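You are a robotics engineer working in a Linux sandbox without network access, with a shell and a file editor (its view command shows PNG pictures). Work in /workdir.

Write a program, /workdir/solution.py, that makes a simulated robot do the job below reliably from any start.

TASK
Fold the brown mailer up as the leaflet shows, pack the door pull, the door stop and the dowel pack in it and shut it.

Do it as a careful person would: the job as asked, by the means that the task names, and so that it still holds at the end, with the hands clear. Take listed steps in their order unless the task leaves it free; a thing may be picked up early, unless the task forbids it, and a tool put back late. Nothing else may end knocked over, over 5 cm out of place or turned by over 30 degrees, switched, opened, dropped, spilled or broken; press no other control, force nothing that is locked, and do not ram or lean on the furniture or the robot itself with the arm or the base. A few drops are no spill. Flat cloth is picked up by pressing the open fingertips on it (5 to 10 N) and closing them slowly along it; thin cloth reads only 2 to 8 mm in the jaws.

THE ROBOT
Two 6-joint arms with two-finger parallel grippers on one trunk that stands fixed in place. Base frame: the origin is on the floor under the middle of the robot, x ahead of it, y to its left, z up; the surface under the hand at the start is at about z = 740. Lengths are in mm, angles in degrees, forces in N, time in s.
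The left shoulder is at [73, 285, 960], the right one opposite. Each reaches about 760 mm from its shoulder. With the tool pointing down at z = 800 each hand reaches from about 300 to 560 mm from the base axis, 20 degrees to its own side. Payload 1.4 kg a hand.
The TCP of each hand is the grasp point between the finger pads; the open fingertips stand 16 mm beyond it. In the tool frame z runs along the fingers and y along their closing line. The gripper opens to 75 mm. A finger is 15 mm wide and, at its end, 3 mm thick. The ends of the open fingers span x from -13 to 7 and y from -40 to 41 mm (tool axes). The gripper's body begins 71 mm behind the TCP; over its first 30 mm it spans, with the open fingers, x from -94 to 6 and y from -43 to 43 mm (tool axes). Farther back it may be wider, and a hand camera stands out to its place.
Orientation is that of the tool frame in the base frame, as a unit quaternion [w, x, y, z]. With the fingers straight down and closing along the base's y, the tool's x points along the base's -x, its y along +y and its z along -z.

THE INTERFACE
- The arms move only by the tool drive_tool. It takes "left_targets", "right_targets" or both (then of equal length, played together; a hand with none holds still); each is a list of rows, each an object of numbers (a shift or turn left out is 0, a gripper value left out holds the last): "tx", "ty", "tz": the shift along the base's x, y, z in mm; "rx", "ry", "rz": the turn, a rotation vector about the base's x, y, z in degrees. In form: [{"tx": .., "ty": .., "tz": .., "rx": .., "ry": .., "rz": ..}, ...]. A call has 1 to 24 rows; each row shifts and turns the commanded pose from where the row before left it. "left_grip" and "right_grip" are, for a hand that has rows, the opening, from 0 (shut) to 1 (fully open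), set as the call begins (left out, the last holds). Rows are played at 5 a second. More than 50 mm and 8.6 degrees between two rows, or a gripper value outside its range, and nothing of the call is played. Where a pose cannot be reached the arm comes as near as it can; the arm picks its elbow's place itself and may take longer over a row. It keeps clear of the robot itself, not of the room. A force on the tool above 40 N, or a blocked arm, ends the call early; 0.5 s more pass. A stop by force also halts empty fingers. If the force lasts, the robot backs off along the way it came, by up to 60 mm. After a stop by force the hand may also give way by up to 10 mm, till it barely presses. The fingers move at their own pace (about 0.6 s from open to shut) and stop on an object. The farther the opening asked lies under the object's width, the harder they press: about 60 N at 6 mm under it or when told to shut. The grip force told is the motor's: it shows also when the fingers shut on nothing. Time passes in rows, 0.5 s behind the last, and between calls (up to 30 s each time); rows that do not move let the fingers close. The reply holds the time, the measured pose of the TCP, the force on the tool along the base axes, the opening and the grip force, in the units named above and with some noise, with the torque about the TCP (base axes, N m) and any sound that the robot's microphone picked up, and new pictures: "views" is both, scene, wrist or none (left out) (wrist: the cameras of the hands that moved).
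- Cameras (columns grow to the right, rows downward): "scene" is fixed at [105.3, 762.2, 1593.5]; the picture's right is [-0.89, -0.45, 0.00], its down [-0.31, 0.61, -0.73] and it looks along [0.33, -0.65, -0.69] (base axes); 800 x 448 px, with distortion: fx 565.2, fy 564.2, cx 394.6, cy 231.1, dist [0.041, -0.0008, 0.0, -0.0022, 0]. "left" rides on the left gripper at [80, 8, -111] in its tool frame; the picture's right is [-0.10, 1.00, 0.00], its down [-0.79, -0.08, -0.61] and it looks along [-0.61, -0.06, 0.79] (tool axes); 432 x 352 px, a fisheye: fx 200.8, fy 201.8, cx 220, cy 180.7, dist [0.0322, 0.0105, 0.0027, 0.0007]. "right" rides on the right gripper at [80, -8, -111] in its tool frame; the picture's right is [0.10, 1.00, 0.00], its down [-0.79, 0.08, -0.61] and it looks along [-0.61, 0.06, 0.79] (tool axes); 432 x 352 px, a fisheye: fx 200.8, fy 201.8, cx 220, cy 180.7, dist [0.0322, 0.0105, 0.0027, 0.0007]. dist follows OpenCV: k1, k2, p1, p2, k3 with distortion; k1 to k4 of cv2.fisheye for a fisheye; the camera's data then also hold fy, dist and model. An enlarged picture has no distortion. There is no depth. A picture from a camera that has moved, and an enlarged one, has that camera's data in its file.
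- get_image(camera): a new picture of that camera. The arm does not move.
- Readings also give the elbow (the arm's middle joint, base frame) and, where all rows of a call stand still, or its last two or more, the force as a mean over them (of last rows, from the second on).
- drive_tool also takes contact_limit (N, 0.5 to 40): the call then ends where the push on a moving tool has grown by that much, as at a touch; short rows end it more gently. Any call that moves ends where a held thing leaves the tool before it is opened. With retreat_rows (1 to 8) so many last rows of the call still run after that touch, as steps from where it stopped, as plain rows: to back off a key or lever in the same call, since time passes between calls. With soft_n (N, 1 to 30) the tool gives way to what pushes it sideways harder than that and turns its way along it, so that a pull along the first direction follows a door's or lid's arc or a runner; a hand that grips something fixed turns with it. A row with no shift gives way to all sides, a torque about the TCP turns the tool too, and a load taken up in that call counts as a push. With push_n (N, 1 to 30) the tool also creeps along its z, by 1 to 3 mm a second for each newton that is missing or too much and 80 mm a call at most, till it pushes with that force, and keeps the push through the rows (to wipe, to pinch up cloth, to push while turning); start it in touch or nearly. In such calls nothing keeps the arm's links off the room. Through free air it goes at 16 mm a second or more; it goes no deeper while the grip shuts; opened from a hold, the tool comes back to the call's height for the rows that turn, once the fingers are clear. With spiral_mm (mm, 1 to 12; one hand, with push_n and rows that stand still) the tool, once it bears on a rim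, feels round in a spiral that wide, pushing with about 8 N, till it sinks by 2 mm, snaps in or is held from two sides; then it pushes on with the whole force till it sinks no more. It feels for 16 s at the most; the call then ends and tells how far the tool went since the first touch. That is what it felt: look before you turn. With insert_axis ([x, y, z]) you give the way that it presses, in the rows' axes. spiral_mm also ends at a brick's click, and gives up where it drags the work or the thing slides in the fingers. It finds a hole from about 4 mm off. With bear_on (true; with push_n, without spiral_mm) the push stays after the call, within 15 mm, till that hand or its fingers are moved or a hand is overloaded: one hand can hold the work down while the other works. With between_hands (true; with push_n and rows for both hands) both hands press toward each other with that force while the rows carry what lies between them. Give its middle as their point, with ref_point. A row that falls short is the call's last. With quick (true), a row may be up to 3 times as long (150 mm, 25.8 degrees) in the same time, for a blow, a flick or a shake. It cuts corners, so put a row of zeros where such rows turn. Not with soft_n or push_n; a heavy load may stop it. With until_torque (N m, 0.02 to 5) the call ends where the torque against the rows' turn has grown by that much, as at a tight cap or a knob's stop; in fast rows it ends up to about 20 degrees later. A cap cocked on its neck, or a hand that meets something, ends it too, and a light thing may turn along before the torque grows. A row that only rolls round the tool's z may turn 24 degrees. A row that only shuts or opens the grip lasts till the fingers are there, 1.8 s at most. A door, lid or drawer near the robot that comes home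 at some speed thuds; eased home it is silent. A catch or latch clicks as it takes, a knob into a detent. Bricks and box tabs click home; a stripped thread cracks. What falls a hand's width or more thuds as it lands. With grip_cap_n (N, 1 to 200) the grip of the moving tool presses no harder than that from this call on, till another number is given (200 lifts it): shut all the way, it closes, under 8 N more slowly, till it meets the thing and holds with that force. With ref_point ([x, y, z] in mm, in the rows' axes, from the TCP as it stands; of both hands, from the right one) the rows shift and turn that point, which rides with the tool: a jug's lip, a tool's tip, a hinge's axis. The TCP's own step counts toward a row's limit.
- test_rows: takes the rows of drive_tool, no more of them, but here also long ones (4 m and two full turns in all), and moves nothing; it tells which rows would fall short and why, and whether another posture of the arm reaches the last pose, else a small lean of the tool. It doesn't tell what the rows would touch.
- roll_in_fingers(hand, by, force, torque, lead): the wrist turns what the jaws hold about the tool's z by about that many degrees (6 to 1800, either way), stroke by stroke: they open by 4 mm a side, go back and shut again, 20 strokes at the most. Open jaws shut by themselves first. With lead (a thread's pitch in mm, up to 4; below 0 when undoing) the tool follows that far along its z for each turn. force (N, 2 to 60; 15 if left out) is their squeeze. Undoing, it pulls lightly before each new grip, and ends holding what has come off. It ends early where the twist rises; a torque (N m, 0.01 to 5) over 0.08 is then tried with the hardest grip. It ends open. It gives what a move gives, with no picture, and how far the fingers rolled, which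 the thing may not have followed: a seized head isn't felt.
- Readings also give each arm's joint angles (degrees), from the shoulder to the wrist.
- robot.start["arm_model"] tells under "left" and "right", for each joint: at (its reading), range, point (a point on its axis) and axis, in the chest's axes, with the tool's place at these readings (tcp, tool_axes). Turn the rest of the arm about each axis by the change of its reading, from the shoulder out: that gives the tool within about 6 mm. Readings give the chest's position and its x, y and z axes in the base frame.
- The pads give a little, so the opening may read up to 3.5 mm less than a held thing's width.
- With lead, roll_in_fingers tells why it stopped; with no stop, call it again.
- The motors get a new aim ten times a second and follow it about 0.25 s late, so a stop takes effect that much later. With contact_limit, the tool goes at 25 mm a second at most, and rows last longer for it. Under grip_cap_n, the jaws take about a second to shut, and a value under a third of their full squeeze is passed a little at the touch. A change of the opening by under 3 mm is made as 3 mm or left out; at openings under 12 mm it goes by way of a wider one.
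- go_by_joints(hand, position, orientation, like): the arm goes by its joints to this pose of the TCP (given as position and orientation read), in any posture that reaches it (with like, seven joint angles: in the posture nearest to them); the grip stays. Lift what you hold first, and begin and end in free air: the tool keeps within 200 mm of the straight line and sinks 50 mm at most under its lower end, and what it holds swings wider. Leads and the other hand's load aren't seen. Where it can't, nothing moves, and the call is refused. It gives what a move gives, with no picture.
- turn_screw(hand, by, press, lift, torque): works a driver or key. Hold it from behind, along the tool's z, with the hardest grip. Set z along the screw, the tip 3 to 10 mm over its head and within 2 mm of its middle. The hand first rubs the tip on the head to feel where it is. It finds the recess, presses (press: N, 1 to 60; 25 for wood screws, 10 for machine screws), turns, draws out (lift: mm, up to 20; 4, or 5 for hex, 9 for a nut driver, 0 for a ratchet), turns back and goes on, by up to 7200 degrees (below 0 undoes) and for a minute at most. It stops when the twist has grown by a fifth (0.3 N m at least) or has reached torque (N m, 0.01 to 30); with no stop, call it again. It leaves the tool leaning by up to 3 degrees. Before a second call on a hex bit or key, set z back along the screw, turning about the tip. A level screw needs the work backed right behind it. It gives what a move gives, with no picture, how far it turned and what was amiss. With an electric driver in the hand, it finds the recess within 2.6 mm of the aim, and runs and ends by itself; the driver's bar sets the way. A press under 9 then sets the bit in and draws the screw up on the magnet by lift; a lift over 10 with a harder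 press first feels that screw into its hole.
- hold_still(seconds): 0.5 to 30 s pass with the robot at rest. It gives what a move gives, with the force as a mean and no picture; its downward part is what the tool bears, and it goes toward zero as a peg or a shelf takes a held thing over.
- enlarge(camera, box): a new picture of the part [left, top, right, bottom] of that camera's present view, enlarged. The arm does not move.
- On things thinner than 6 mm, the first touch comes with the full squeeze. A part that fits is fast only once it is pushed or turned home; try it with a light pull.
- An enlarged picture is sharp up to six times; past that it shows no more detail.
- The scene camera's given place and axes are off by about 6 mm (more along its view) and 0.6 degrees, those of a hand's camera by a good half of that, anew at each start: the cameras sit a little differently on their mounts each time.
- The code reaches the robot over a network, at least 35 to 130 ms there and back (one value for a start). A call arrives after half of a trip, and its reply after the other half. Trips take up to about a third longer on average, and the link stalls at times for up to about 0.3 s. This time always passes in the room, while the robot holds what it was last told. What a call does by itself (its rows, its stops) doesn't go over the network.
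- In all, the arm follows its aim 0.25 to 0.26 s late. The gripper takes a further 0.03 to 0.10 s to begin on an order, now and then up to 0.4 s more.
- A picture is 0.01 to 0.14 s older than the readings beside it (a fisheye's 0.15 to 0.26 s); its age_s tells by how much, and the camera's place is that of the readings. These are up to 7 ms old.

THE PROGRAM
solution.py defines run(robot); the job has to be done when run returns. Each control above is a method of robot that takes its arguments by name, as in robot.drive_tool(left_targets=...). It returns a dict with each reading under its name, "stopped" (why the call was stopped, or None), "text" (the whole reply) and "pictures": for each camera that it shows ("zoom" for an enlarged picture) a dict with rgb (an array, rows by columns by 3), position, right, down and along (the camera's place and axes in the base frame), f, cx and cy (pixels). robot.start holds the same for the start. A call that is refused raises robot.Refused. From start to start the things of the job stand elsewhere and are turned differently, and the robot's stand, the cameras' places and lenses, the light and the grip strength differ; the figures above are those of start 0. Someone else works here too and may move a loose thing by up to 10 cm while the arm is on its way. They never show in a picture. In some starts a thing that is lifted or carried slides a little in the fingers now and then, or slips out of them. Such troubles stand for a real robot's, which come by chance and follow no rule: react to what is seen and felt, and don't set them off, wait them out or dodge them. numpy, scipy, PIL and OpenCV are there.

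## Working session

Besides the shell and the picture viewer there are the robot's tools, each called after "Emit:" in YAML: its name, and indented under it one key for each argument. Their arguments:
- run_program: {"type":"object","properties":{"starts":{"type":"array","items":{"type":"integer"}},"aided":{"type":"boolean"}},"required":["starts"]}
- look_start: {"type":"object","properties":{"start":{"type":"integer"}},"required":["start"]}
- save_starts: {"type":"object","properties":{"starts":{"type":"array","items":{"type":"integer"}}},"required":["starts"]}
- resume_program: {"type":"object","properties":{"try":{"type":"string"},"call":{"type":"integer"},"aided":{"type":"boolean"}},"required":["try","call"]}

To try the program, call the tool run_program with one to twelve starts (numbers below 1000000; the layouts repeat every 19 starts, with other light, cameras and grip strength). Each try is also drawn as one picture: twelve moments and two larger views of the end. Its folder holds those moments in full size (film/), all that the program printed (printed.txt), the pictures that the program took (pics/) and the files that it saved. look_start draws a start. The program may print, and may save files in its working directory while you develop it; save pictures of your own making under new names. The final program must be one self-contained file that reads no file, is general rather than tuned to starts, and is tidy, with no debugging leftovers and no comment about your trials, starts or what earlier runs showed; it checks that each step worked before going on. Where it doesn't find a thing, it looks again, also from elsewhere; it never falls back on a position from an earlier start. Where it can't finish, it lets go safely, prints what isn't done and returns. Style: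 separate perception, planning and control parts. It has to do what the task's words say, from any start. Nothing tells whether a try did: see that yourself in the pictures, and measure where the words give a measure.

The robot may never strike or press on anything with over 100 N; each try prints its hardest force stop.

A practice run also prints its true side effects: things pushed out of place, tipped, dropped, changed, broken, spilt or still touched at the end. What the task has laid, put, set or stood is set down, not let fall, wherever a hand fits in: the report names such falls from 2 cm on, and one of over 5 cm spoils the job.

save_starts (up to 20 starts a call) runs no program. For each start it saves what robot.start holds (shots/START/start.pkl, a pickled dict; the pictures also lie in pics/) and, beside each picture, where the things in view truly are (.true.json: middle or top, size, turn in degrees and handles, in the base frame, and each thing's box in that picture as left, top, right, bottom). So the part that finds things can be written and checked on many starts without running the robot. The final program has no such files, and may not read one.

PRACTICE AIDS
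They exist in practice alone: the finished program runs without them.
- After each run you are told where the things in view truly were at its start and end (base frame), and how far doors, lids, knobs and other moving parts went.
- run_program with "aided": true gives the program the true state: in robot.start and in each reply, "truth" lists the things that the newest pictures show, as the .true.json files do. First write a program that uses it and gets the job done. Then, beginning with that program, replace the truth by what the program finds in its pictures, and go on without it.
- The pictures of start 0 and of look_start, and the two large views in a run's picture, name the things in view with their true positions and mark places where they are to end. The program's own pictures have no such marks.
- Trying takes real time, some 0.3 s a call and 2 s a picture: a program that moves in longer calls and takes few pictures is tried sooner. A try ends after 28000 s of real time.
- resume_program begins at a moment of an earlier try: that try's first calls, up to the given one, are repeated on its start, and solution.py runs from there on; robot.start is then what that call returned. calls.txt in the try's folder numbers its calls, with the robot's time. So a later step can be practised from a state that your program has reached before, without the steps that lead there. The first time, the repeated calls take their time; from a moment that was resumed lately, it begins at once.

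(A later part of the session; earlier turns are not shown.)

```bash
cd /workdir; cat mk.py; grep -n "def \|^class " f/job.py f/bench.py; wc -l f/*.py
```

```text
"build: python3 mk.py [final] [RUN:STEP] [until=N] [extra.py]"
import sys,re,glob,pickle
args=sys.argv[1:]
out=''
for f in 'geometry models perception control planning bench job'.split():
    t=open(f'f/{f}.py').read()
    t=re.sub(r'^from \w+ import \*\n+','',t,flags=re.M)
    out+=t.rstrip('\n')+'\n\n\n'
out=out.rstrip('\n')+'\n'
if 'final' not in args:
    res=None;until=99;extra=''
    for a in args:
        if ':' in a:
            r,s=a.split(':');d=glob.glob(f'/workdir/runs/{r}*')[0];res=f'{d}/ck_{int(s):02d}.pkl'
            print('resume',d.split('/')[-1],'call',pickle.load(open(res,'rb'))[0])
        elif a.startswith('until='): until=int(a[6:])
        elif a.endswith('.py'): extra+=open(a).read()
    out+=f'RESUME={res!r}\nUNTIL={until}\n'+open('devf.py').read()+extra
open('solution.py','w').write(out)
compile(out,'solution.py','exec')
f/job.py:6:class Job(Bench):
f/job.py:9:    def __init__(self, robot):
f/job.py:13:    def steps(self):
f/job.py:31:    def attempt(self, step, panels):
f/job.py:41:    def recover(self, panels):
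f/job.py:56:    def look_round(self):
f/job.py:65:    def ground(self):
f/job.py:73:    def in_the_way(self, ware):
f/job.py:76:    def clear_away(self, name):
f/job.py:82:    def within_reach(self, name):
f/job.py:95:    def drag(self, arm, ware, shift, rot):
f/job.py:110:    def park(self, ware):
f/job.py:115:    def pack(self, name):
f/job.py:139:    def way_in(self, ware):
f/job.py:144:    def transfer(self, arm, ware, way):
f/job.py:159:    def put_back(self, arm, ware, way):
f/job.py:170:    def take(self, arm, ware, way):
f/job.py:200:    def holds(arm, ware):
f/job.py:203:    def set_down(self, arm, ware, way, lean):
f/job.py:224:    def slide_blank(self, tolerance=24):
f/job.py:238:    def stroke(self, nooks, path):
f/job.py:239:        def spots(box, off):
f/job.py:273:    def lift_wall(self, wall):
f/job.py:312:    def pry(self, arm, pinch, crease, tilt, seconds, gap):
f/job.py:324:    def sweep(self, arm, push, box, start, end, like=None):
f/job.py:332:    def hold_base(self, arm, wall, force):
f/job.py:345:    def fold_back_wall(self):
f/job.py:391:    def fold_front_wall(self):
f/job.py:422:    def hold_wall(self, arm, spot, angle):
f/job.py:436:    def bring_back(self, spot, tolerance):
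f/job.py:446:    def grip_wall(self, arm, way=None):
f/job.py:454:    def carry_to(self, spot, angle):
f/job.py:460:    def let_go_of_wall(self):
f/job.py:467:    def fold_ear(self, arm, wall):
f/job.py:490:    def right_back_wall(self, arm):
f/job.py:511:    def rolled(self, arm):
f/job.py:515:    def fold_side(self, arm):
f/job.py:523:    def roll_side(self, arm):
f/job.py:580:    def rub(self, arm):
f/job.py:587:    def rub_side(self, arm):
f/job.py:598:    def click_side(self, arm):
f/job.py:619:    def close_box(self):
f/job.py:634:    def inspect_lid(self):
f/job.py:640:    def leave_wing(self, arm):
f/job.py:647:    def fold_wings(self):
f/job.py:677:    def carry_by_tuck(self):
f/job.py:693:    def crease_tuck(self):
f/job.py:745:    def insert_tuck(self):
f/job.py:782:    def press_lid(self):
f/job.py:800:def run(robot):
f/bench.py:7:class Bench(Rig):
f/bench.py:10:    def __init__(self, robot):
f/bench.py:18:    def obstacles(self, but=None):
f/bench.py:22:    def shoot(self, arm):
f/bench.py:26:    def shoot_from(self, arm, place, rot):
f/bench.py:32:    def views_of(self, arm, target, distance, count=3, facing=None):
f/bench.py:40:    def find_blank(self):
f/bench.py:42:        def sighting(view):
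f/bench.py:56:    def calibrate(self):
f/bench.py:77:    def survey(self, arms):
f/bench.py:84:    def candidates(self, views, name, near=None):
f/bench.py:91:    def nearer(self, ware):
f/bench.py:94:    def close_look(self, ware):
f/bench.py:104:    def look_inside(self, name):
f/bench.py:114:    def look_about(self, name):
f/bench.py:120:    def locate(self, name):
f/bench.py:131:    def expect(self, folds=None, doubt=0, shift=12):
f/bench.py:139:    def doubt(self, doubts):
f/bench.py:143:    def loose(self):
f/bench.py:149:    def raised(self, arm):
f/bench.py:152:    def absorb(self, view, least=0.68):
f/bench.py:160:    def inspect(self, arm, panel='base', facing=None):
f/bench.py:162:        def clear():
f/bench.py:174:    def glance(self, arm, tolerance=25):
f/bench.py:182:    def press_on(self, arm, place, force):
f/bench.py:188:    def approach(self, arm, place, rot, gap, distance=55):
f/bench.py:195:    def nip(self, arms, squeeze):
f/bench.py:202:    def release(self, arm, gap, back):
f/bench.py:210:    def lead(self, grips, goal, rows, ease=True):
f/bench.py:220:    def back_away(self, arm):
f/bench.py:228:        def freedom(shift):
   235 f/bench.py
   391 f/control.py
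   136 f/geometry.py
   809 f/job.py
   226 f/models.py
   642 f/perception.py
   623 f/planning.py
  3062 total
```

```bash
cd /workdir; cat f/bench.py
```

```text
from planning import *

REACH = 730
FIRM = 40


class Bench(Rig):
    """The robot with its cameras, and what it knows of the table and the things on it."""

    def __init__(self, robot):
        super().__init__(robot)
        self.cameras = {arm: HandCamera(arm, robot.start) for arm in self.arms}
        self.box = self.table = None
        self.wares, self.locked = {}, set()
        self.views, self.doubts, self.shift, self.lead_of = [], {}, 12, {}
        self.rounds = 0

    def obstacles(self, but=None):
        things = [self.box, self.table, *(ware for name, ware in self.wares.items() if name != but)]
        return np.vstack([np.zeros((1, 3)), *(thing.cloud() for thing in things if thing)])

    def shoot(self, arm):
        picture = self.call('get_image', camera=arm.name)['pictures'][arm.name]
        return self.cameras[arm].view(picture, self.other(arm))

    def shoot_from(self, arm, place, rot):
        arm.use()
        self.travel(arm, place, rot)
        self.go(still=3)
        return self.shoot(arm)

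    def views_of(self, arm, target, distance, count=3, facing=None):
        """Pictures of a target from one place after another."""
        other = self.other(arm)
        arm.use()
        poses = viewpoints(arm, target, distance, cKDTree(self.obstacles()), other.spheres(other.wanted), facing)
        for pose in islice(poses, 0, 2 * count, 2):
            yield self.shoot_from(arm, *pose)

    def find_blank(self):
        """Rough pose of the flat blank, from where the hands are or else from over the table."""
        def sighting(view):
            blank = search_blank(view)
            return register(view, blank)[1], blank

        fitting, blank = max((sighting(self.shoot(arm)) for arm in self.arms), key=lambda found: found[0])
        self.rest(*self.arms)
        for arm in self.arms:
            for pose in survey_poses(arm)[:2]:
                if fitting < 100:
                    fitting, blank = sighting(self.shoot_from(arm, *pose))
            self.rest(arm)
        require(fitting >= 100, 'the mailer is not to be seen')
        return blank

    def calibrate(self):
        """Learn where the hands and their cameras truly are, with the flat blank as the pattern."""
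        blank, sightings = self.find_blank(), []
        self.rounds += 1
        for arm in self.arms:
            camera, lags, views = self.cameras[arm], [], []
            target = (blank.point((0, 50, 0)) + (400, 90 * arm.side, TABLE)) / 2
            for pose in calibration_poses(arm, target, 10, self.rounds):
                view, fitting = sight_blank(self.shoot_from(arm, *pose), blank)
                lags.append(arm.wanted - arm.q)
                if fitting > 100:
                    views.append(view)
                    sightings.append((camera, arm.q, view))
            require(len(views) >= 6, 'the mailer is not seen well enough')
            arm.bias = arm.bias + 0.7 * np.mean(lags, 0)
            camera.learn_table(views, blank)
            self.rest(arm)
        blank, misfit = fit_arms(sightings, blank)
        require(misfit < 2.5, 'the views of the mailer do not agree')
        self.box = blank

    def survey(self, arms):
        views = []
        for arm in arms:
            views += [self.shoot_from(arm, *pose) for pose in survey_poses(arm)]
            views.append(self.shoot_from(arm, *arm.home))
        return views

    def candidates(self, views, name, near=None):
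        """Where a ware seems to lie within reach, off the other wares."""
        others = [ware for other, ware in self.wares.items() if other != name]
        return [ware for ware in find_wares(views, name, self.box, self.table, near)
                if np.linalg.norm(ware.origin - self.nearer(ware).base) < REACH
                and all(np.linalg.norm(ware.origin - other.origin) > 20 for other in others)]

    def nearer(self, ware):
        return self.left if ware.y > 0 else self.right

    def close_look(self, ware):
        """A ware as it is seen from close by, at or near a place, or None."""
        arm = self.nearer(ware)
        self.rest(self.other(arm))
        arm.open(JAW)
        for view in self.views_of(arm, ware.origin, 270, 2):
            for found in self.candidates([view], ware.name, ware):
                return found
        return None

    def look_inside(self, name):
        """A ware as it is seen in the open box, or None."""
        self.expect()
        self.rest(self.left)
        for view in self.views_of(self.right, self.box.origin, 360, 2):
            found = self.absorb(view) and find_packed(view, name, self.box)
            if found:
                return found
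        return None

    def look_about(self, name):
        """A ware as it is seen somewhere on the table, or None."""
        self.rest(*self.arms)
        guesses = self.candidates(self.survey(self.arms), name)
        return next(filter(None, map(self.close_look, guesses[:3])), None)

    def locate(self, name):
        """Look for a ware where it last lay, and else in the box and all over the table."""
        last = self.wares.get(name)
        found = last and not last.packed and self.close_look(last)
        if not found:
            self.wares.pop(name, None)
            found = self.locked and self.look_inside(name) or self.look_about(name)
        require(found, f'the {name} is not to be found')
        self.wares[name] = found
        return found

    def expect(self, folds=None, doubt=0, shift=12):
        """The mailer has been touched: these folds should now be so, give or take a doubt."""
        if self.views:
            self.views, self.doubts, self.shift = [], {}, 0
        self.box = self.box.folded(folds or {})
        self.doubts.update(dict.fromkeys(folds or {}, doubt))
        self.shift = max(self.shift, shift)

    def doubt(self, doubts):
        """Allow for so many degrees, at least, in these folds at the next look."""
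        self.doubts.update({name: max(doubt, self.doubts.get(name, 0)) for name, doubt in doubts.items()})

    def loose(self):
        """The panels that stand off the table and can still swing; a raised side flap hems its ears in."""
        hemmed = {f'{arm.name} {wall} ear' for arm in self.arms for wall in ('front', 'back') if self.raised(arm)}
        return [name for name, face in zip(PANELS, self.box.faces())
                if face[:, 2].max() > TABLE + 25 and name not in self.locked | hemmed | {'base'}]

    def raised(self, arm):
        return self.box.folds[f'{arm.name} outer'] > 25

    def absorb(self, view, least=0.68):
        """Fit the mailer to a new view, with those taken since it was touched; tells whether it was found."""
        doubts = {**dict.fromkeys(self.loose(), 7), **{name: doubt for name, doubt in self.doubts.items() if doubt}}
        fit = fit_mailer(self.box, [*self.views[-2:], view], doubts, self.shift)
        if fit.quality >= least:
            self.box, self.views, self.lead_of = sprung_back(fit.box), fit.taken, fit.lead
        return fit.quality >= least

    def inspect(self, arm, panel='base', facing=None):
        """Look at the mailer, unless it has been seen since it was touched, and again till a panel's fold is clear."""
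        def clear():
            return self.views and self.lead_of.get(panel, np.inf) > 12

        if panel != 'base':
            self.doubt({panel: 20})
        spot = (dict(zip(PANELS, self.box.faces()))[panel].mean(0) + self.box.point((0, 0, 40))) / 2
        for view in () if clear() else self.views_of(arm, spot, 330, 3, facing):
            if self.absorb(view) and clear():
                break
        require(self.views, 'the mailer cannot be made out')
        return self.box

    def glance(self, arm, tolerance=25):
        """Play what is queued and check, from where the hand then is, that the mailer is still in its place."""
        before = self.box
        self.go(still=3)
        seen = self.absorb(self.shoot(arm), 0.55)
        require(seen and self.box.apart(before) < tolerance, 'the mailer is not where it was')
        return self.box

    def press_on(self, arm, place, force):
        """Queue a gentle landing on a place below, and a push on it."""
        arm.line(place + 12 * UP, speed=70)
        arm.line(place, speed=20)
        arm.line(force=-force * UP, rows=4)

    def approach(self, arm, place, rot, gap, distance=55):
        """Queue the way to a spot so far behind a pose, along the fingers, or less far if that is out of reach."""
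        arm.use()
        arm.open(gap)
        spots = [place - part * distance * rot[:, 2] for part in (1, 0.8, 0.6)]
        self.travel(arm, min(spots, key=lambda spot: max(3, arm.posture(spot, rot)[1])), rot)

    def nip(self, arms, squeeze):
        """Shut the fingers on card, and make sure that it is between them."""
        for arm in arms:
            arm.open(0)
        self.go(still=5, grip_cap_n=squeeze)
        require(all(0.9 < arm.gap < 6 for arm in arms), 'the fingers missed the card')

    def release(self, arm, gap, back):
        """Let go of a panel and draw the fingers off it."""
        arm.relax(2)
        self.go()
        arm.open(gap)
        self.go(still=2)
        arm.shift(back=back)

    def lead(self, grips, goal, rows, ease=True):
        """Queue the moves of hands that grip panels, and so take the mailer to another state."""
        start, poses = self.box, {arm: arm.planned() for arm in grips}
        for part in eased(rows) if ease else np.arange(1, rows + 1) / rows:
            state = start.toward(goal, part)
            for arm, panel in grips.items():
                arm.row(*riding(poses[arm], start.frames[panel], state.frames[panel]), NO_FORCE)
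        self.box = goal
        self.expect()

    def back_away(self, arm):
        """Let go of any card, and leave by the way that is most free."""
        arm.relax(2)
        if arm.gripping and not len(arm.cargo):
            self.release(arm, arm.gap + 12, 30)
        arm.use()
        things, (place, rot) = cKDTree(self.obstacles()), arm.planned()

        def freedom(shift):
            found = [arm.solve(place + part * shift, rot, arm.wanted) for part in (0.3, 0.6, 1)]
            return sum(min(arm.room(q, things), 30) - 3 * miss for q, miss in found)

        if arm.adrift or arm.room(arm.wanted, things) < 20:
            ways = [up * UP - back * rot[:, 2] for up, back in ((0, 70), (50, 50), (80, 0), (15, 15))]
            arm.shift(max(ways, key=freedom), speed=70)
        self.go()
```

```bash
cd /workdir; sed -n '/def carry_by_tuck/,$p' f/job.py
```

```text
    def carry_by_tuck(self):
        """Take the lid by the end of its tuck, and turn the box so that the left hand can get at the tuck's side."""
        left, right = self.arms
        self.approach(right, *tuck_end_grip(self.box), 34, 45)
        box = self.glance(right)
        right.line(*tuck_end_grip(box), speed=60)
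        self.go(still=1)
        self.nip([right], 20)
        if left.gripping:
            self.leave_wing(left)
        self.lead({right: 'tuck'}, box.folded({'lid': 62, 'tuck': 0}), 8)
        self.go(still=3)
        self.lead({right: 'tuck'}, self.layout.spots['tuck'].folded({**box.folds, 'lid': 79, 'tuck': 0}), 20)
        self.go(still=3)
        self.locked.update(WINGS)

    def crease_tuck(self):
        """Fold the tuck by its side against a fingertip on the lid, so that it stays half folded."""
        left, right = self.arms
        box = self.box
        self.approach(left, *tuck_side_grip(box), 30, 45)
        if right.gripping:
            place = riding(tuck_side_grip(box), right.planned()[::-1], right.pose()[::-1])[0]
        else:
            box = self.glance(left)
            place = tuck_side_grip(box)[0]
        left.line(place - 45 * left.planned()[1][:, 2])
        self.settle(left)
        left.line(place, speed=50)
        self.go(still=2)
        self.nip([left], FIRM)
        if right.gripping:
            self.release(right, 22, 36)
            self.go()
        left.line(*tuck_side_grip(box), rows=2)
        spot = self.layout.spots['tuck'].folded(box.folds)
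        if box.apart(spot) > 12:
            self.lead({left: 'tuck'}, spot, 4 + int(box.apart(spot) / 6))
            self.go(still=2)
            box = spot
        place, rot, into = lid_touch(box, -15, 36, 2)
        self.approach(right, place, rot, 0, 40)
        right.line(place + 8 * UP, speed=60)
        right.line(place, speed=20)
        right.line(force=3 * into, rows=3)
        self.go(still=1)
        for i, (lid, tuck, pull, hold) in enumerate(through(crease_path(box), 9), 1):
            state = box.folded({'lid': lid, 'tuck': tuck})
            place, rot, into = lid_touch(state, -15, 36, 2)
            right.line(place, rot, hold * into)
            left.line(*tuck_side_grip(state), -pull * into, spin=60)
            if i % 3 == 0:
                self.go(still=1)
                left.stiffen()
        self.wait(6)
        eased_off = {'lid': 43, 'tuck': 62}
        self.box = box.folded(eased_off)
        left.relax()
        left.line(*tuck_side_grip(self.box), spin=40)
        right.relax()
        right.shift(back=60, speed=80)
        self.go()
        self.lead({left: 'tuck'}, self.layout.spots['insert'].folded(self.box.folds), 6)
        self.go(still=1)
        self.release(left, 12, 50)
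        self.go()
        self.expect(eased_off, 15, 22)

    def insert_tuck(self):
        """With the left hand as a stop behind the box, push the tuck round till it clears the front wall, and down."""
        left, right = self.arms
        self.approach(right, *tuck_push(self.box, 52)[:2], STRADDLE, 45)
        box = self.glance(right)
        self.approach(left, *back_stop(box, 18), 0, 0)
        left.line(*back_stop(box, -2), speed=30)
        self.go(still=1)
        self.expect(shift=6)
        box = self.glance(right)
        right.line(*tuck_push(box, 52)[:2], speed=60)
        self.go()
        for i, (lid, tuck, depth, push, weight) in enumerate(through(insert_path(box), 6), 1):
            place, rot, way = tuck_push(box.folded({'lid': lid, 'tuck': tuck}), depth)
            right.row(place, rot, push * way - weight * UP)
            left.line(force=box.rot @ (0, -push, 0))
            if i % 3 == 0:
                self.go(still=1)
                for arm in self.arms:
                    arm.stiffen()
        into = lid_touch(box.folded({'lid': 64}), 0, 0, 0)[2]
        for _ in range(5):
            if (right.planned()[0] - right.pose()[0]) @ into > 3:
                right.line(force=right.force + 1.6 * into, rows=2)
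                self.go(still=2)
                right.stiffen()
        for arm in self.arms:
            arm.relax()
        self.go()
        right.open(JAW)
        right.shift(box.rot @ (0, -6, 3), rows=2)
        right.shift(back=85, speed=80)
        left.line(*back_stop(box, 15), speed=60)
        left.shift(back=90)
        self.expect({'lid': 68, 'tuck': 98}, 25)
        self.glance(right)

    def press_lid(self):
        right, box = self.right, self.inspect_lid()
        require(tuck_inside(box), 'the tuck did not go in')
        start = min(box.folds['lid'] - 6, 70)
        self.travel(right, *lid_touch(box.folded({'lid': start}), 0, 100, 20)[:2])
        for lid in np.linspace(start, 91, 7):
            right.line(lid_touch(box.folded({'lid': lid}), 0, 100, 1.5)[0], force=-3 * UP, speed=40)
        right.line(force=-9 * UP, rows=3)
        self.go(still=3)
        short = right.pose()[0][2] - right.planned()[0][2]
        right.relax()
        right.shift(70 * UP, speed=60)
        self.go()
        self.expect({'lid': 90, 'tuck': 90}, 30)
        require(short < 6, 'the lid does not go down')
        require(self.inspect_lid().folds['lid'] > 83, 'the lid did not stay shut')


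def run(robot):
    job = Job(robot)
    steps = job.steps()
    for i, (what, step, panels) in enumerate(steps):
        trouble = job.attempt(step, panels)
        if trouble:
            print(f'Stopped, because {trouble}. Not done: ' + '; '.join(what for what, _, _ in steps[i:]) + '.')
            return
    job.recover([])
    print('The mailer is folded, packed and shut.')
```

```bash
cd /workdir; sed -n '1,222p' f/job.py; sed -n '619,676p' f/job.py
```

```text
from bench import *

TRIES = 6


class Job(Bench):
    """The steps of the job; each looks at how things stand, does what is missing and checks the outcome."""

    def __init__(self, robot):
        super().__init__(robot)
        self.layout = self.holder = self.stop_side = None

    def steps(self):
        """What is to be done, how, and the panels that are worked on."""
        left, right = self.arms
        steps = [('find the mailer', self.calibrate, []), ('look over the table', self.look_round, [])]
        steps += [(f'move the {name} out of the way', partial(self.clear_away, name), []) for name in WARES]
        steps += [('slide the mailer into reach', self.slide_blank, []),
                  ('lift the front wall', partial(self.lift_wall, 'front'), ['front']),
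                  ('lift the back wall', partial(self.lift_wall, 'back'), ['back', 'base+back']),
                  ('fold the back wall up', self.fold_back_wall, ['back', 'base+back']),
                  ('fold the front wall up', self.fold_front_wall, ['front'])]
        steps += [(f'fold the {arm.name} {wall} ear in', partial(self.fold_ear, arm, wall), [f'{arm.name} {wall} ear'])
                  for arm in (right, left) for wall in ('back', 'front')]
        for arm in (left, right):
            panels = [f'{arm.name} {panel}' for panel in ('outer', 'top', 'inner')]
            steps += [(f'roll the {arm.name} side wall over and click it home', partial(self.fold_side, arm), panels)]
        steps += [(f'pack the {name}', partial(self.pack, name), []) for name in WARES]
        return steps + [('shut the lid', self.close_box, ['lid', 'tuck', *WINGS])]

    def attempt(self, step, panels):
        """Try a step a few times; gives what went wrong in the end, or None."""
        for _ in range(TRIES):
            try:
                return step()
            except Exception as setback:
                trouble = str(setback)
                self.recover(panels)
        return trouble

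    def recover(self, panels):
        """Free both hands and forget what was believed about the mailer's looser parts."""
        for arm in self.arms:
            arm.cancel()
        arms = sorted(self.arms, key=lambda arm: arm is self.holder)
        self.holder = None
        for move, arm in product((self.back_away, self.rest), arms):
            try:
                move(arm)
            except Setback:
                arm.cancel()
        if self.box:
            self.expect(shift=25)
            self.doubt({**dict.fromkeys(self.loose(), 25), **dict.fromkeys(set(panels) - self.locked, 90)})

    def look_round(self):
        views = self.survey(self.arms)
        self.table = TableMap(views, self.box)
        for name in WARES:
            self.wares.update((name, ware) for ware in self.candidates(views, name)[:1])
        for name in WARES.keys() - self.wares.keys():
            self.locate(name)
        self.layout = Layout(self.table, *self.arms)

    def ground(self):
        """The ground that the work still needs."""
        if self.locked:
            return self.box.cloud()
        path = slide_path(self.box, self.layout.spots['walls'], self.arms, self.table)
        nooks = [box.point(NOOKS + 35 * NOOK_MOUTHS) for box in path[::2] if len(path) > 3]
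        return np.vstack([self.layout.ground, *nooks, *(box.cloud()[::3] for box in path[::2])])

    def in_the_way(self, ware):
        return cKDTree(self.ground()[:, :2]).query(ware.cloud()[:, :2])[0].min() < 18

    def clear_away(self, name):
        if name not in self.wares or self.in_the_way(self.wares[name]):
            ware = self.within_reach(name)
            if self.in_the_way(ware):
                self.park(ware)

    def within_reach(self, name):
        """Find a ware, and draw it along with a fingertip if it lies too far off or too near to be gripped well."""
        ware = self.locate(name)
        arm, others = self.nearer(ware), self.obstacles(but=name)
        shift = None if ware.packed else handier(ware, arm, others)
        if shift is None or Transfer(arm, ware, [(0, ware)], cKDTree(others)).taking <= 8:
            return ware
        if shift @ (ware.origin - arm.base) < 0:
            self.drag(arm, ware, shift, leaning(heading(ware.origin - arm.base), 40))
        else:
            self.drag(arm, ware, shift, reaching_in(arm, (ware.summit(), ware.summit() + shift), cKDTree(others)))
        return self.locate(name)

    def drag(self, arm, ware, shift, rot):
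        """Draw a ware along with the fingertips on its top."""
        place = ware.summit() + 6 * np.linalg.norm(rot[:2, 2]) * UP
        arm.use()
        arm.open(8 if ware.packed else 15)
        self.travel(arm, place + (90 if ware.packed else 40) * UP, rot)
        self.settle(arm)
        self.press_on(arm, place, 4)
        arm.line(place + shift, force=2.2 * unit(shift) - 4 * UP, speed=60)
        self.go(still=1)
        arm.relax(2)
        arm.shift((90 if ware.packed else 60) * UP)
        self.go()
        self.wares[ware.name] = ware.at(*(ware.origin + shift)[:2], ware.yaw, ware.origin[2])

    def park(self, ware):
        arm, others = self.nearer(ware), self.obstacles(but=ware.name)
        goals = parked(ware, arm, self.ground(), others, self.table)
        self.transfer(arm, ware, Transfer(arm, ware, goals, cKDTree(others)))

    def pack(self, name):
        self.let_go_of_wall()
        self.inspect(self.right)
        self.bring_back('right side', 50)
        ware = self.within_reach(name)
        if not ware.packed:
            way = self.way_in(ware)
            if way.cost >= 45:
                self.park(ware)
                ware = self.within_reach(name)
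                way = self.way_in(ware)
            self.transfer(self.nearer(ware), ware, way)
            ware = self.wares[name] = self.look_inside(name) or self.look_about(name) or way.goal
            require(ware.packed, f'the {name} does not lie in the box')
        shift, arm = off_flaps(ware, self.box), self.nearer(ware)
        if shift.any():
            self.rest(self.other(arm))
            places = ware.summit(), ware.summit() + shift
            self.drag(arm, ware, shift, reaching_in(arm, places, cKDTree(self.box.cloud())))
            self.expect()
        del self.wares[name]
        if name == 'door stop':
            self.stop_side = np.sign(self.box.local(ware.summit())[0])

    def way_in(self, ware):
        goals = [(0, goal) for goal in packed(ware, self.box, self.stop_side)]
        things = cKDTree(self.obstacles(but=ware.name))
        return Transfer(self.nearer(ware), ware, goals, things, (0, 6, -6, 12, -12, 17, -17, 22, -22))

    def transfer(self, arm, ware, way):
        """Take a ware and set it down; if it cannot be brought to its goal, put it back."""
        require(way.cost < 150, f'the {ware.name} cannot be reached')
        ware = self.take(arm, ware, way)
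        try:
            self.set_down(arm, way.goal, way, way.put_lean)
        except Setback:
            self.wares[ware.name] = ware
            arm.cancel()
            if self.holds(arm, ware):
                self.put_back(arm, ware, way)
            raise
        finally:
            arm.cargo = arm.cargo[:0]

    def put_back(self, arm, ware, way):
        """Return a ware to where it lay, or else lower it till it rests on whatever is below."""
        try:
            self.back_away(arm)
            self.set_down(arm, ware, way, way.lean)
        except Setback:
            arm.cancel()
            if self.holds(arm, ware):
                arm.shift((TABLE + 10 - arm.planned()[0][2]) * UP, speed=30)
                self.go(still=2)

    def take(self, arm, ware, way):
        """Look at a ware once more from right above, grip it and lift it; gives where it lay."""
        gap = opening(ware, way.lean)
        place, rot = ware_grip(ware, way.end, way.tilt, way.lean, gap)
        arm.open(gap)
        self.travel(arm, place + 50 * UP, rot)
        self.go(still=3)
        seen = next(iter(self.candidates([self.shoot(arm)], ware.name, ware)), ware)
        self.wares[ware.name], spin = seen, wrap(seen.yaw - ware.yaw, 180)
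        require(np.linalg.norm(seen.origin - ware.origin) < 22 and abs(spin) < 15, f'the {ware.name} has been moved')
        ware = ware.at(seen.x, seen.y, ware.yaw + spin)
        place, rot = ware_grip(ware, way.end, way.tilt, way.lean, gap)
        arm.line(place + 25 * UP, rot, speed=60)
        self.settle(arm)
        arm.line(place, speed=30)
        self.go(still=1)
        arm.open(0)
        self.go(still=8, grip_cap_n=ware.squeeze)
        require(self.holds(arm, ware), f'the fingers missed the {ware.name}')
        arm.line(place + 15 * UP, speed=40)
        arm.line(place + 40 * UP, speed=70)
        self.go(still=2)
        require(self.holds(arm, ware), f'the {ware.name} slipped out of the fingers')
        del self.wares[ware.name]
        place, rot = ware_grip(ware, way.end, way.tilt)
        points = (ware.cloud()[::3] - 8 * UP - place) @ rot + arm.point
        arm.cargo = np.c_[points, np.full(len(points), 8)]
        return ware

    @staticmethod
    def holds(arm, ware):
        return abs(arm.gap - ware.width) < 0.25 * ware.width + 4

    def set_down(self, arm, ware, way, lean):
        place, rot = ware_release(ware, way.end, way.tilt, lean)
        back = unit(UP - 0.25 * rot[:, 2] * [1, 1, 0])
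        above = place + back * (100 if ware.packed else 35)
        self.travel(arm, above, rot)
        self.settle(arm)
        arm.line(place + 22 * back, speed=70)
        arm.line(place - UP, speed=25)
        arm.line(force=-2 * UP, rows=2)
        self.go(still=1)
        require(self.holds(arm, ware), f'the {ware.name} slipped out of the fingers')
        require(arm.pose()[0][2] < place[2] + 22, f'the {ware.name} does not go down')
        self.wares[ware.name] = ware
        arm.relax(2)
        arm.open(min(JAW, arm.gap + 8))
        self.go(still=4)
        arm.cargo = arm.cargo[:0]
        arm.line(place + 25 * back, speed=50)
        arm.line(above + 15 * UP, speed=90)
        self.go()
    def close_box(self):
        self.expect()
        box = self.inspect_lid()
        if wings_outside(box):
            if sum(shortfalls(wing_moments(box, *self.arms), self.table)) > 6:
                self.bring_back('wings', 8)
            self.fold_wings()
        if box.folds['tuck'] < 25:
            self.carry_by_tuck()
        if not tuck_inside(self.box):
            if not ready_to_insert(self.box, self.layout.spots['insert']):
                self.crease_tuck()
            self.insert_tuck()
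        self.press_lid()

    def inspect_lid(self):
        """Look at the box from its side, since from the front an open lid has much the outline of a shut one."""
        if not self.views:
            self.rest(self.right)
        return self.inspect(self.left, 'lid', facing=self.box.yaw)

    def leave_wing(self, arm):
        self.release(arm, 22, 0)
        arm.shift(5 * UP, 27, speed=80)
        arm.shift(Half(self.box, arm.side).way(70, 0, 30), 30,
                  rot=turn(self.box.rot @ U, -12) @ arm.planned()[1], speed=80)
        self.go()

    def fold_wings(self):
        """Fold both wings and lower the lid till they are inside; the left hand keeps hold of its wing."""
        left, right = self.arms
        box, wings = self.box, {arm: f'{arm.name} wing' for arm in self.arms}
        for arm in (right, left):
            self.approach(arm, *wing_grip(box, arm), 32)
            self.go()
        box = self.glance(left)
        for arm in self.arms:
            arm.line(*wing_grip(box, arm), speed=60)
        self.go(still=1)
        self.nip(self.arms, 20)
        box = self.box = box.folded({'lid': max(box.folds['lid'], 0)})
        for arm in self.arms:
            arm.line(*wing_grip(box, arm), rows=3)
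        self.lead(wings, box.folded(wings_at(96, box.folds['lid'])), 16, ease=False)
        self.go(still=2)
        self.lead(wings, box.folded(wings_at(96, 39)), 10, ease=False)
        self.go(still=2)
        for arm in self.arms:
            arm.shift(4 * UP, rows=3)
        self.lead(wings, self.layout.spots['handover'].folded({**box.folds, **wings_at(90, 40)}), 16)
        for arm in self.arms:
            arm.shift(-4 * UP, force=-2.5 * UP, rows=3)
        self.go(still=3)
        left.brace()
        self.go()
        self.leave_wing(right)
        self.doubt({'lid': 10})
```

```bash
cd /workdir; sed -n '/^def handier/,/^def /p;/^def viewpoints/,/^def /p' f/planning.py; sed -n '/^def find_wares/,/^def /p' f/perception.py; grep -n "'tuck':" f/planning.py; cat devf.py | head -70; cat x4.py
```

```text
def viewpoints(arm, target, distance, things, beside, facing=None):
    """Free hand poses from which the camera faces a target: first the steep ones, or low ones that face some way."""
    def drawback(way):
        dip, azimuth = way
        hidden = behind_shelf(target - distance * slope(azimuth, dip), target - (45, 0, 0))
        return abs(dip - wish[0]) + abs(wrap(azimuth - wish[1])) / 2 + 100 * hidden

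    direct = heading(target - arm.base)
    wish = (68, direct) if facing is None else (20, facing)
    ways = product((68, 58, 46, 34, 22), direct + arm.side * np.array([0, 30, -30, 60, -60]))
    for dip, azimuth in sorted(ways, key=drawback):
        rot = leaning(azimuth, 71 - dip)
        place = target - distance * slope(azimuth, dip) + rot @ (-80, 0, 111 + FINGERTIP)
        q, miss = arm.posture(place, rot)
        if miss < 0.5 and arm.margin(q) > 3 and arm.room(q, things, beside) > 25:
            yield place, rot


def calibration_poses(arm, target, count, seed):
def handier(ware, arm, others):
    """A shift along the table that brings a ware nearer the arm, or away from the shelf, past all else; or None."""
    others, cloud, distance = cKDTree(others[:, :2]), ware.cloud()[:, :2], np.linalg.norm(ware.origin - arm.base)
    if distance > 520:
        direction, lengths = heading(arm.base - ware.origin), distance - np.array([480, 520])
    else:
        direction, lengths = 0, SHELF[0] + np.array([125, 100]) - ware.x
    for length, swerve in product(lengths[lengths > 15], (0, 15, -15, 30, -30)):
        shift = slope(direction + swerve, 0) * length / cos(1.15 * swerve)
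        if all(others.query(cloud + f * shift[:2])[0].min() > 12 for f in (0.3, 0.6, 1)):
            return shift
    return None


def least_of(options, known, further, bound):
def find_wares(views, name, box, table, near=None):
    """The ways in which a ware may lie on the table, first those on which most views agree."""
    if near is None:
        grid = table_grid((120, 830), (-750, 750), 3, TABLE + 8)
    else:
        grid = table_grid((near.x - 190, near.x + 190), (near.y - 190, near.y + 190), 1.25, TABLE + 8)
    sightings = [(score, ware) for view in views for score, ware in sight_ware(view, name, grid, box, table)
                 if table.clearance(ware.cloud()).min() > 12 and table.inset(ware.origin) > 0]

    def worth(sighting):
        score, ware = sighting
        return score + sum(s - 0.6 for s, other in sightings if np.linalg.norm(other.origin - ware.origin) < 30)

    found = []
    for _, ware in sorted(sightings, key=worth, reverse=True):
        if all(np.linalg.norm(other.origin - ware.origin) > 60 for other in found):
            found.append(ware)
    return found


def find_packed(view, name, box):
279:        state = box.folded({'lid': lid, 'tuck': tuck})
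284:    box = box.folded({**OPEN_BOX, **wings_at(90, 45), 'tuck': 60})
287:    box = box.folded({'lid': 70, 'tuck': 116})
381:                  'tuck': ((577, -186, -64), partial(tuck_moments, left=left, right=right)),
import pickle as _pk, sys as _sys, types as _types, traceback as _tb, time as _time
np.set_printoptions(precision=1,suppress=True,linewidth=200)
_m=_types.ModuleType('sol');_sys.modules['sol']=_m
for _k,_v in list(globals().items()):
    if isinstance(_v,(type,_types.FunctionType)) and getattr(_v,'__module__',None)==Job.__module__ and _v is not Job:
        _v.__module__='sol';setattr(_m,_k,_v)
Job.__module__='sol';_m.Job=Job
D=_types.SimpleNamespace(n=0,t=0,tie=None,truth=[],job=None)
def say(*a):
    with open('dbg.txt','a') as f: print(f'[{D.n}]',*[round(float(x),1) if isinstance(x,float) else x for x in a],file=f)
def pname(n): return n.replace('brown mailer ','').replace(' wall top',' top').replace(' wall','').replace('lid wing','wing').replace('tuck flap','tuck')
def short(n): return n.replace('left ','L').replace('right ','R').replace('front ear','fe').replace('back ear','be').replace('outer','o').replace('inner','i').replace('top','t').replace('wing','w')
class Tape:
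    def __init__(s,robot):
        s.r=robot;s.Refused=robot.Refused;s.f=open('tape.pkl','wb');s.start=robot.start;_pk.dump(s.start,s.f)
    def __getattr__(s,name):
        def call(**k):
            try:r=dict(getattr(s.r,name)(**k))
            except s.Refused as e:r=str(e)
            D.n+=1;_pk.dump((name,k,r,D.n),s.f);s.f.flush()
            if isinstance(r,str):
                say('REFUSED',name,r[:200]);raise s.Refused(r)
            D.t=r.get('t',D.t)
            if r.get('pictures'):D.truth=r.get('truth',[])
            if r.get('stopped') or 'short' in r['text']:say('STOP',r.get('stopped'),[l[:200] for l in r['text'].split('\n') if 'short' in l])
            for l in r['text'].split('\n'):
                if 'heard' in l: say('SOUND',l[:150])
            return r
        return call
def cal(p): return D.tie[1].point(D.tie[0].local(p))
def truebox():
    T=D.truth;F={pname(t['name']):t['now'] for t in T if 'now' in t}
    for t in T:
        if t['name']=='brown mailer' and D.tie:
            p=cal(t['centre']);return Mailer(p[0],p[1],t['yaw']+D.tie[1].yaw-D.tie[0].yaw,F),F,t
    return None,F,None
def truth(tag=''):
    b,F,t=truebox()
    say(tag,'TRUE',b and f'{b.x:.0f} {b.y:.0f} {wrap(b.yaw):.1f} tilt {t["tilt"]}',' '.join(f'{short(k)}={v:.0f}' for k,v in sorted(F.items()) if abs(v)>1.5))
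def wares():
    b=truebox()[0]
    for t in D.truth:
        if t['name'] in WARES and D.tie:
            p=cal(t['centre']);say('   true',t['name'],p,'yaw',t['yaw'],'tilt',t['tilt'],*(['in box',b.local(p),wrap(t['yaw']+D.tie[1].yaw-D.tie[0].yaw-b.yaw)] if b and np.abs(b.local(p)[:2]).max()<110 else []))
def scene(tag=''):
    D.job.robot.get_image(camera='scene');truth(tag)
def show(a,tag=''):
    p,R=a.pose();p0,R0=a.planned();b=D.job.box;say(tag,a.name[0],'tip',b.local(p),'err',(p-p0)@b.rot,to_rotvec(R@R0.T)@b.rot,'gap',a.gap)
def wrapm(cls,name,after=None,before=None):
    old=getattr(cls,name)
    def new(s,*a,**k):
        x=before and before(s,*a,**k)
        r=old(s,*a,**k)
        after and after(s,r,x,*a,**k)
        return r
    setattr(cls,name,new)
def _tie(s,*a):
    t=[t for t in D.truth if t['name']=='brown mailer']
    if not t and 'truth' in s.robot.start: s.robot.get_image(camera='scene');t=[t for t in D.truth if t['name']=='brown mailer']
    if t: D.tie=Mailer(*t[0]['centre'][:2],t[0]['yaw']),s.box;say('tie',s.box.origin-D.tie[0].origin,wrap(s.box.yaw-D.tie[0].yaw))
wrapm(Job,'calibrate',_tie)
_fit=MailerFit.__init__
def _fit2(s,*a,**k):_fit(s,*a,**k);D.fits.append(s.quality)
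MailerFit.__init__=_fit2;D.fits=[]
def _abs0(s,view,*a):
    D.fits=[]
    with open(f'ab_{D.n:04d}.pkl','wb') as f:_pk.dump((s.box,[_lean(v) for v in [*s.views[-2:],view]],{**dict.fromkeys(s.loose(),7),**s.doubts},s.shift,truebox()[:2]),f)
def _lean(v):
    v=copy.copy(v)
    for k in('logs','yellowness','redness','brightness'):v.__dict__.pop(k,None)
def _lg(s,*a,**k):
    f=_sys._getframe(2)
    if f.f_code.co_name=='insert_tuck' and f.f_locals.get('i',0)>=18:
        scene('ins');b,F,t=truebox()
        if b:
            R=D.job.right;p,r=R.pose();g=R.gap/2*r[:,1]*np.sign(r[:,1]@b.rot[:,1])
            say('    A',b.local(p-g),'B',b.local(p+g),'err',(p-R.planned()[0])@b.rot,'K',b.local(b.on('tuck',0,261.4)[0]),'tip',b.local(b.on('tuck',0,328)[0]),'L',b.local(D.job.left.pose()[0]))
    if f.f_code.co_name=='roll_side' and not s.locked and (k.get('still') in(2,7,5) or not k) or f.f_code.co_name=='right_back_wall' and k.get('still')!=1:
        scene(f.f_code.co_name[:4]+str(f.f_lineno))
wrapm(Rig,'go',after=_lg)
```

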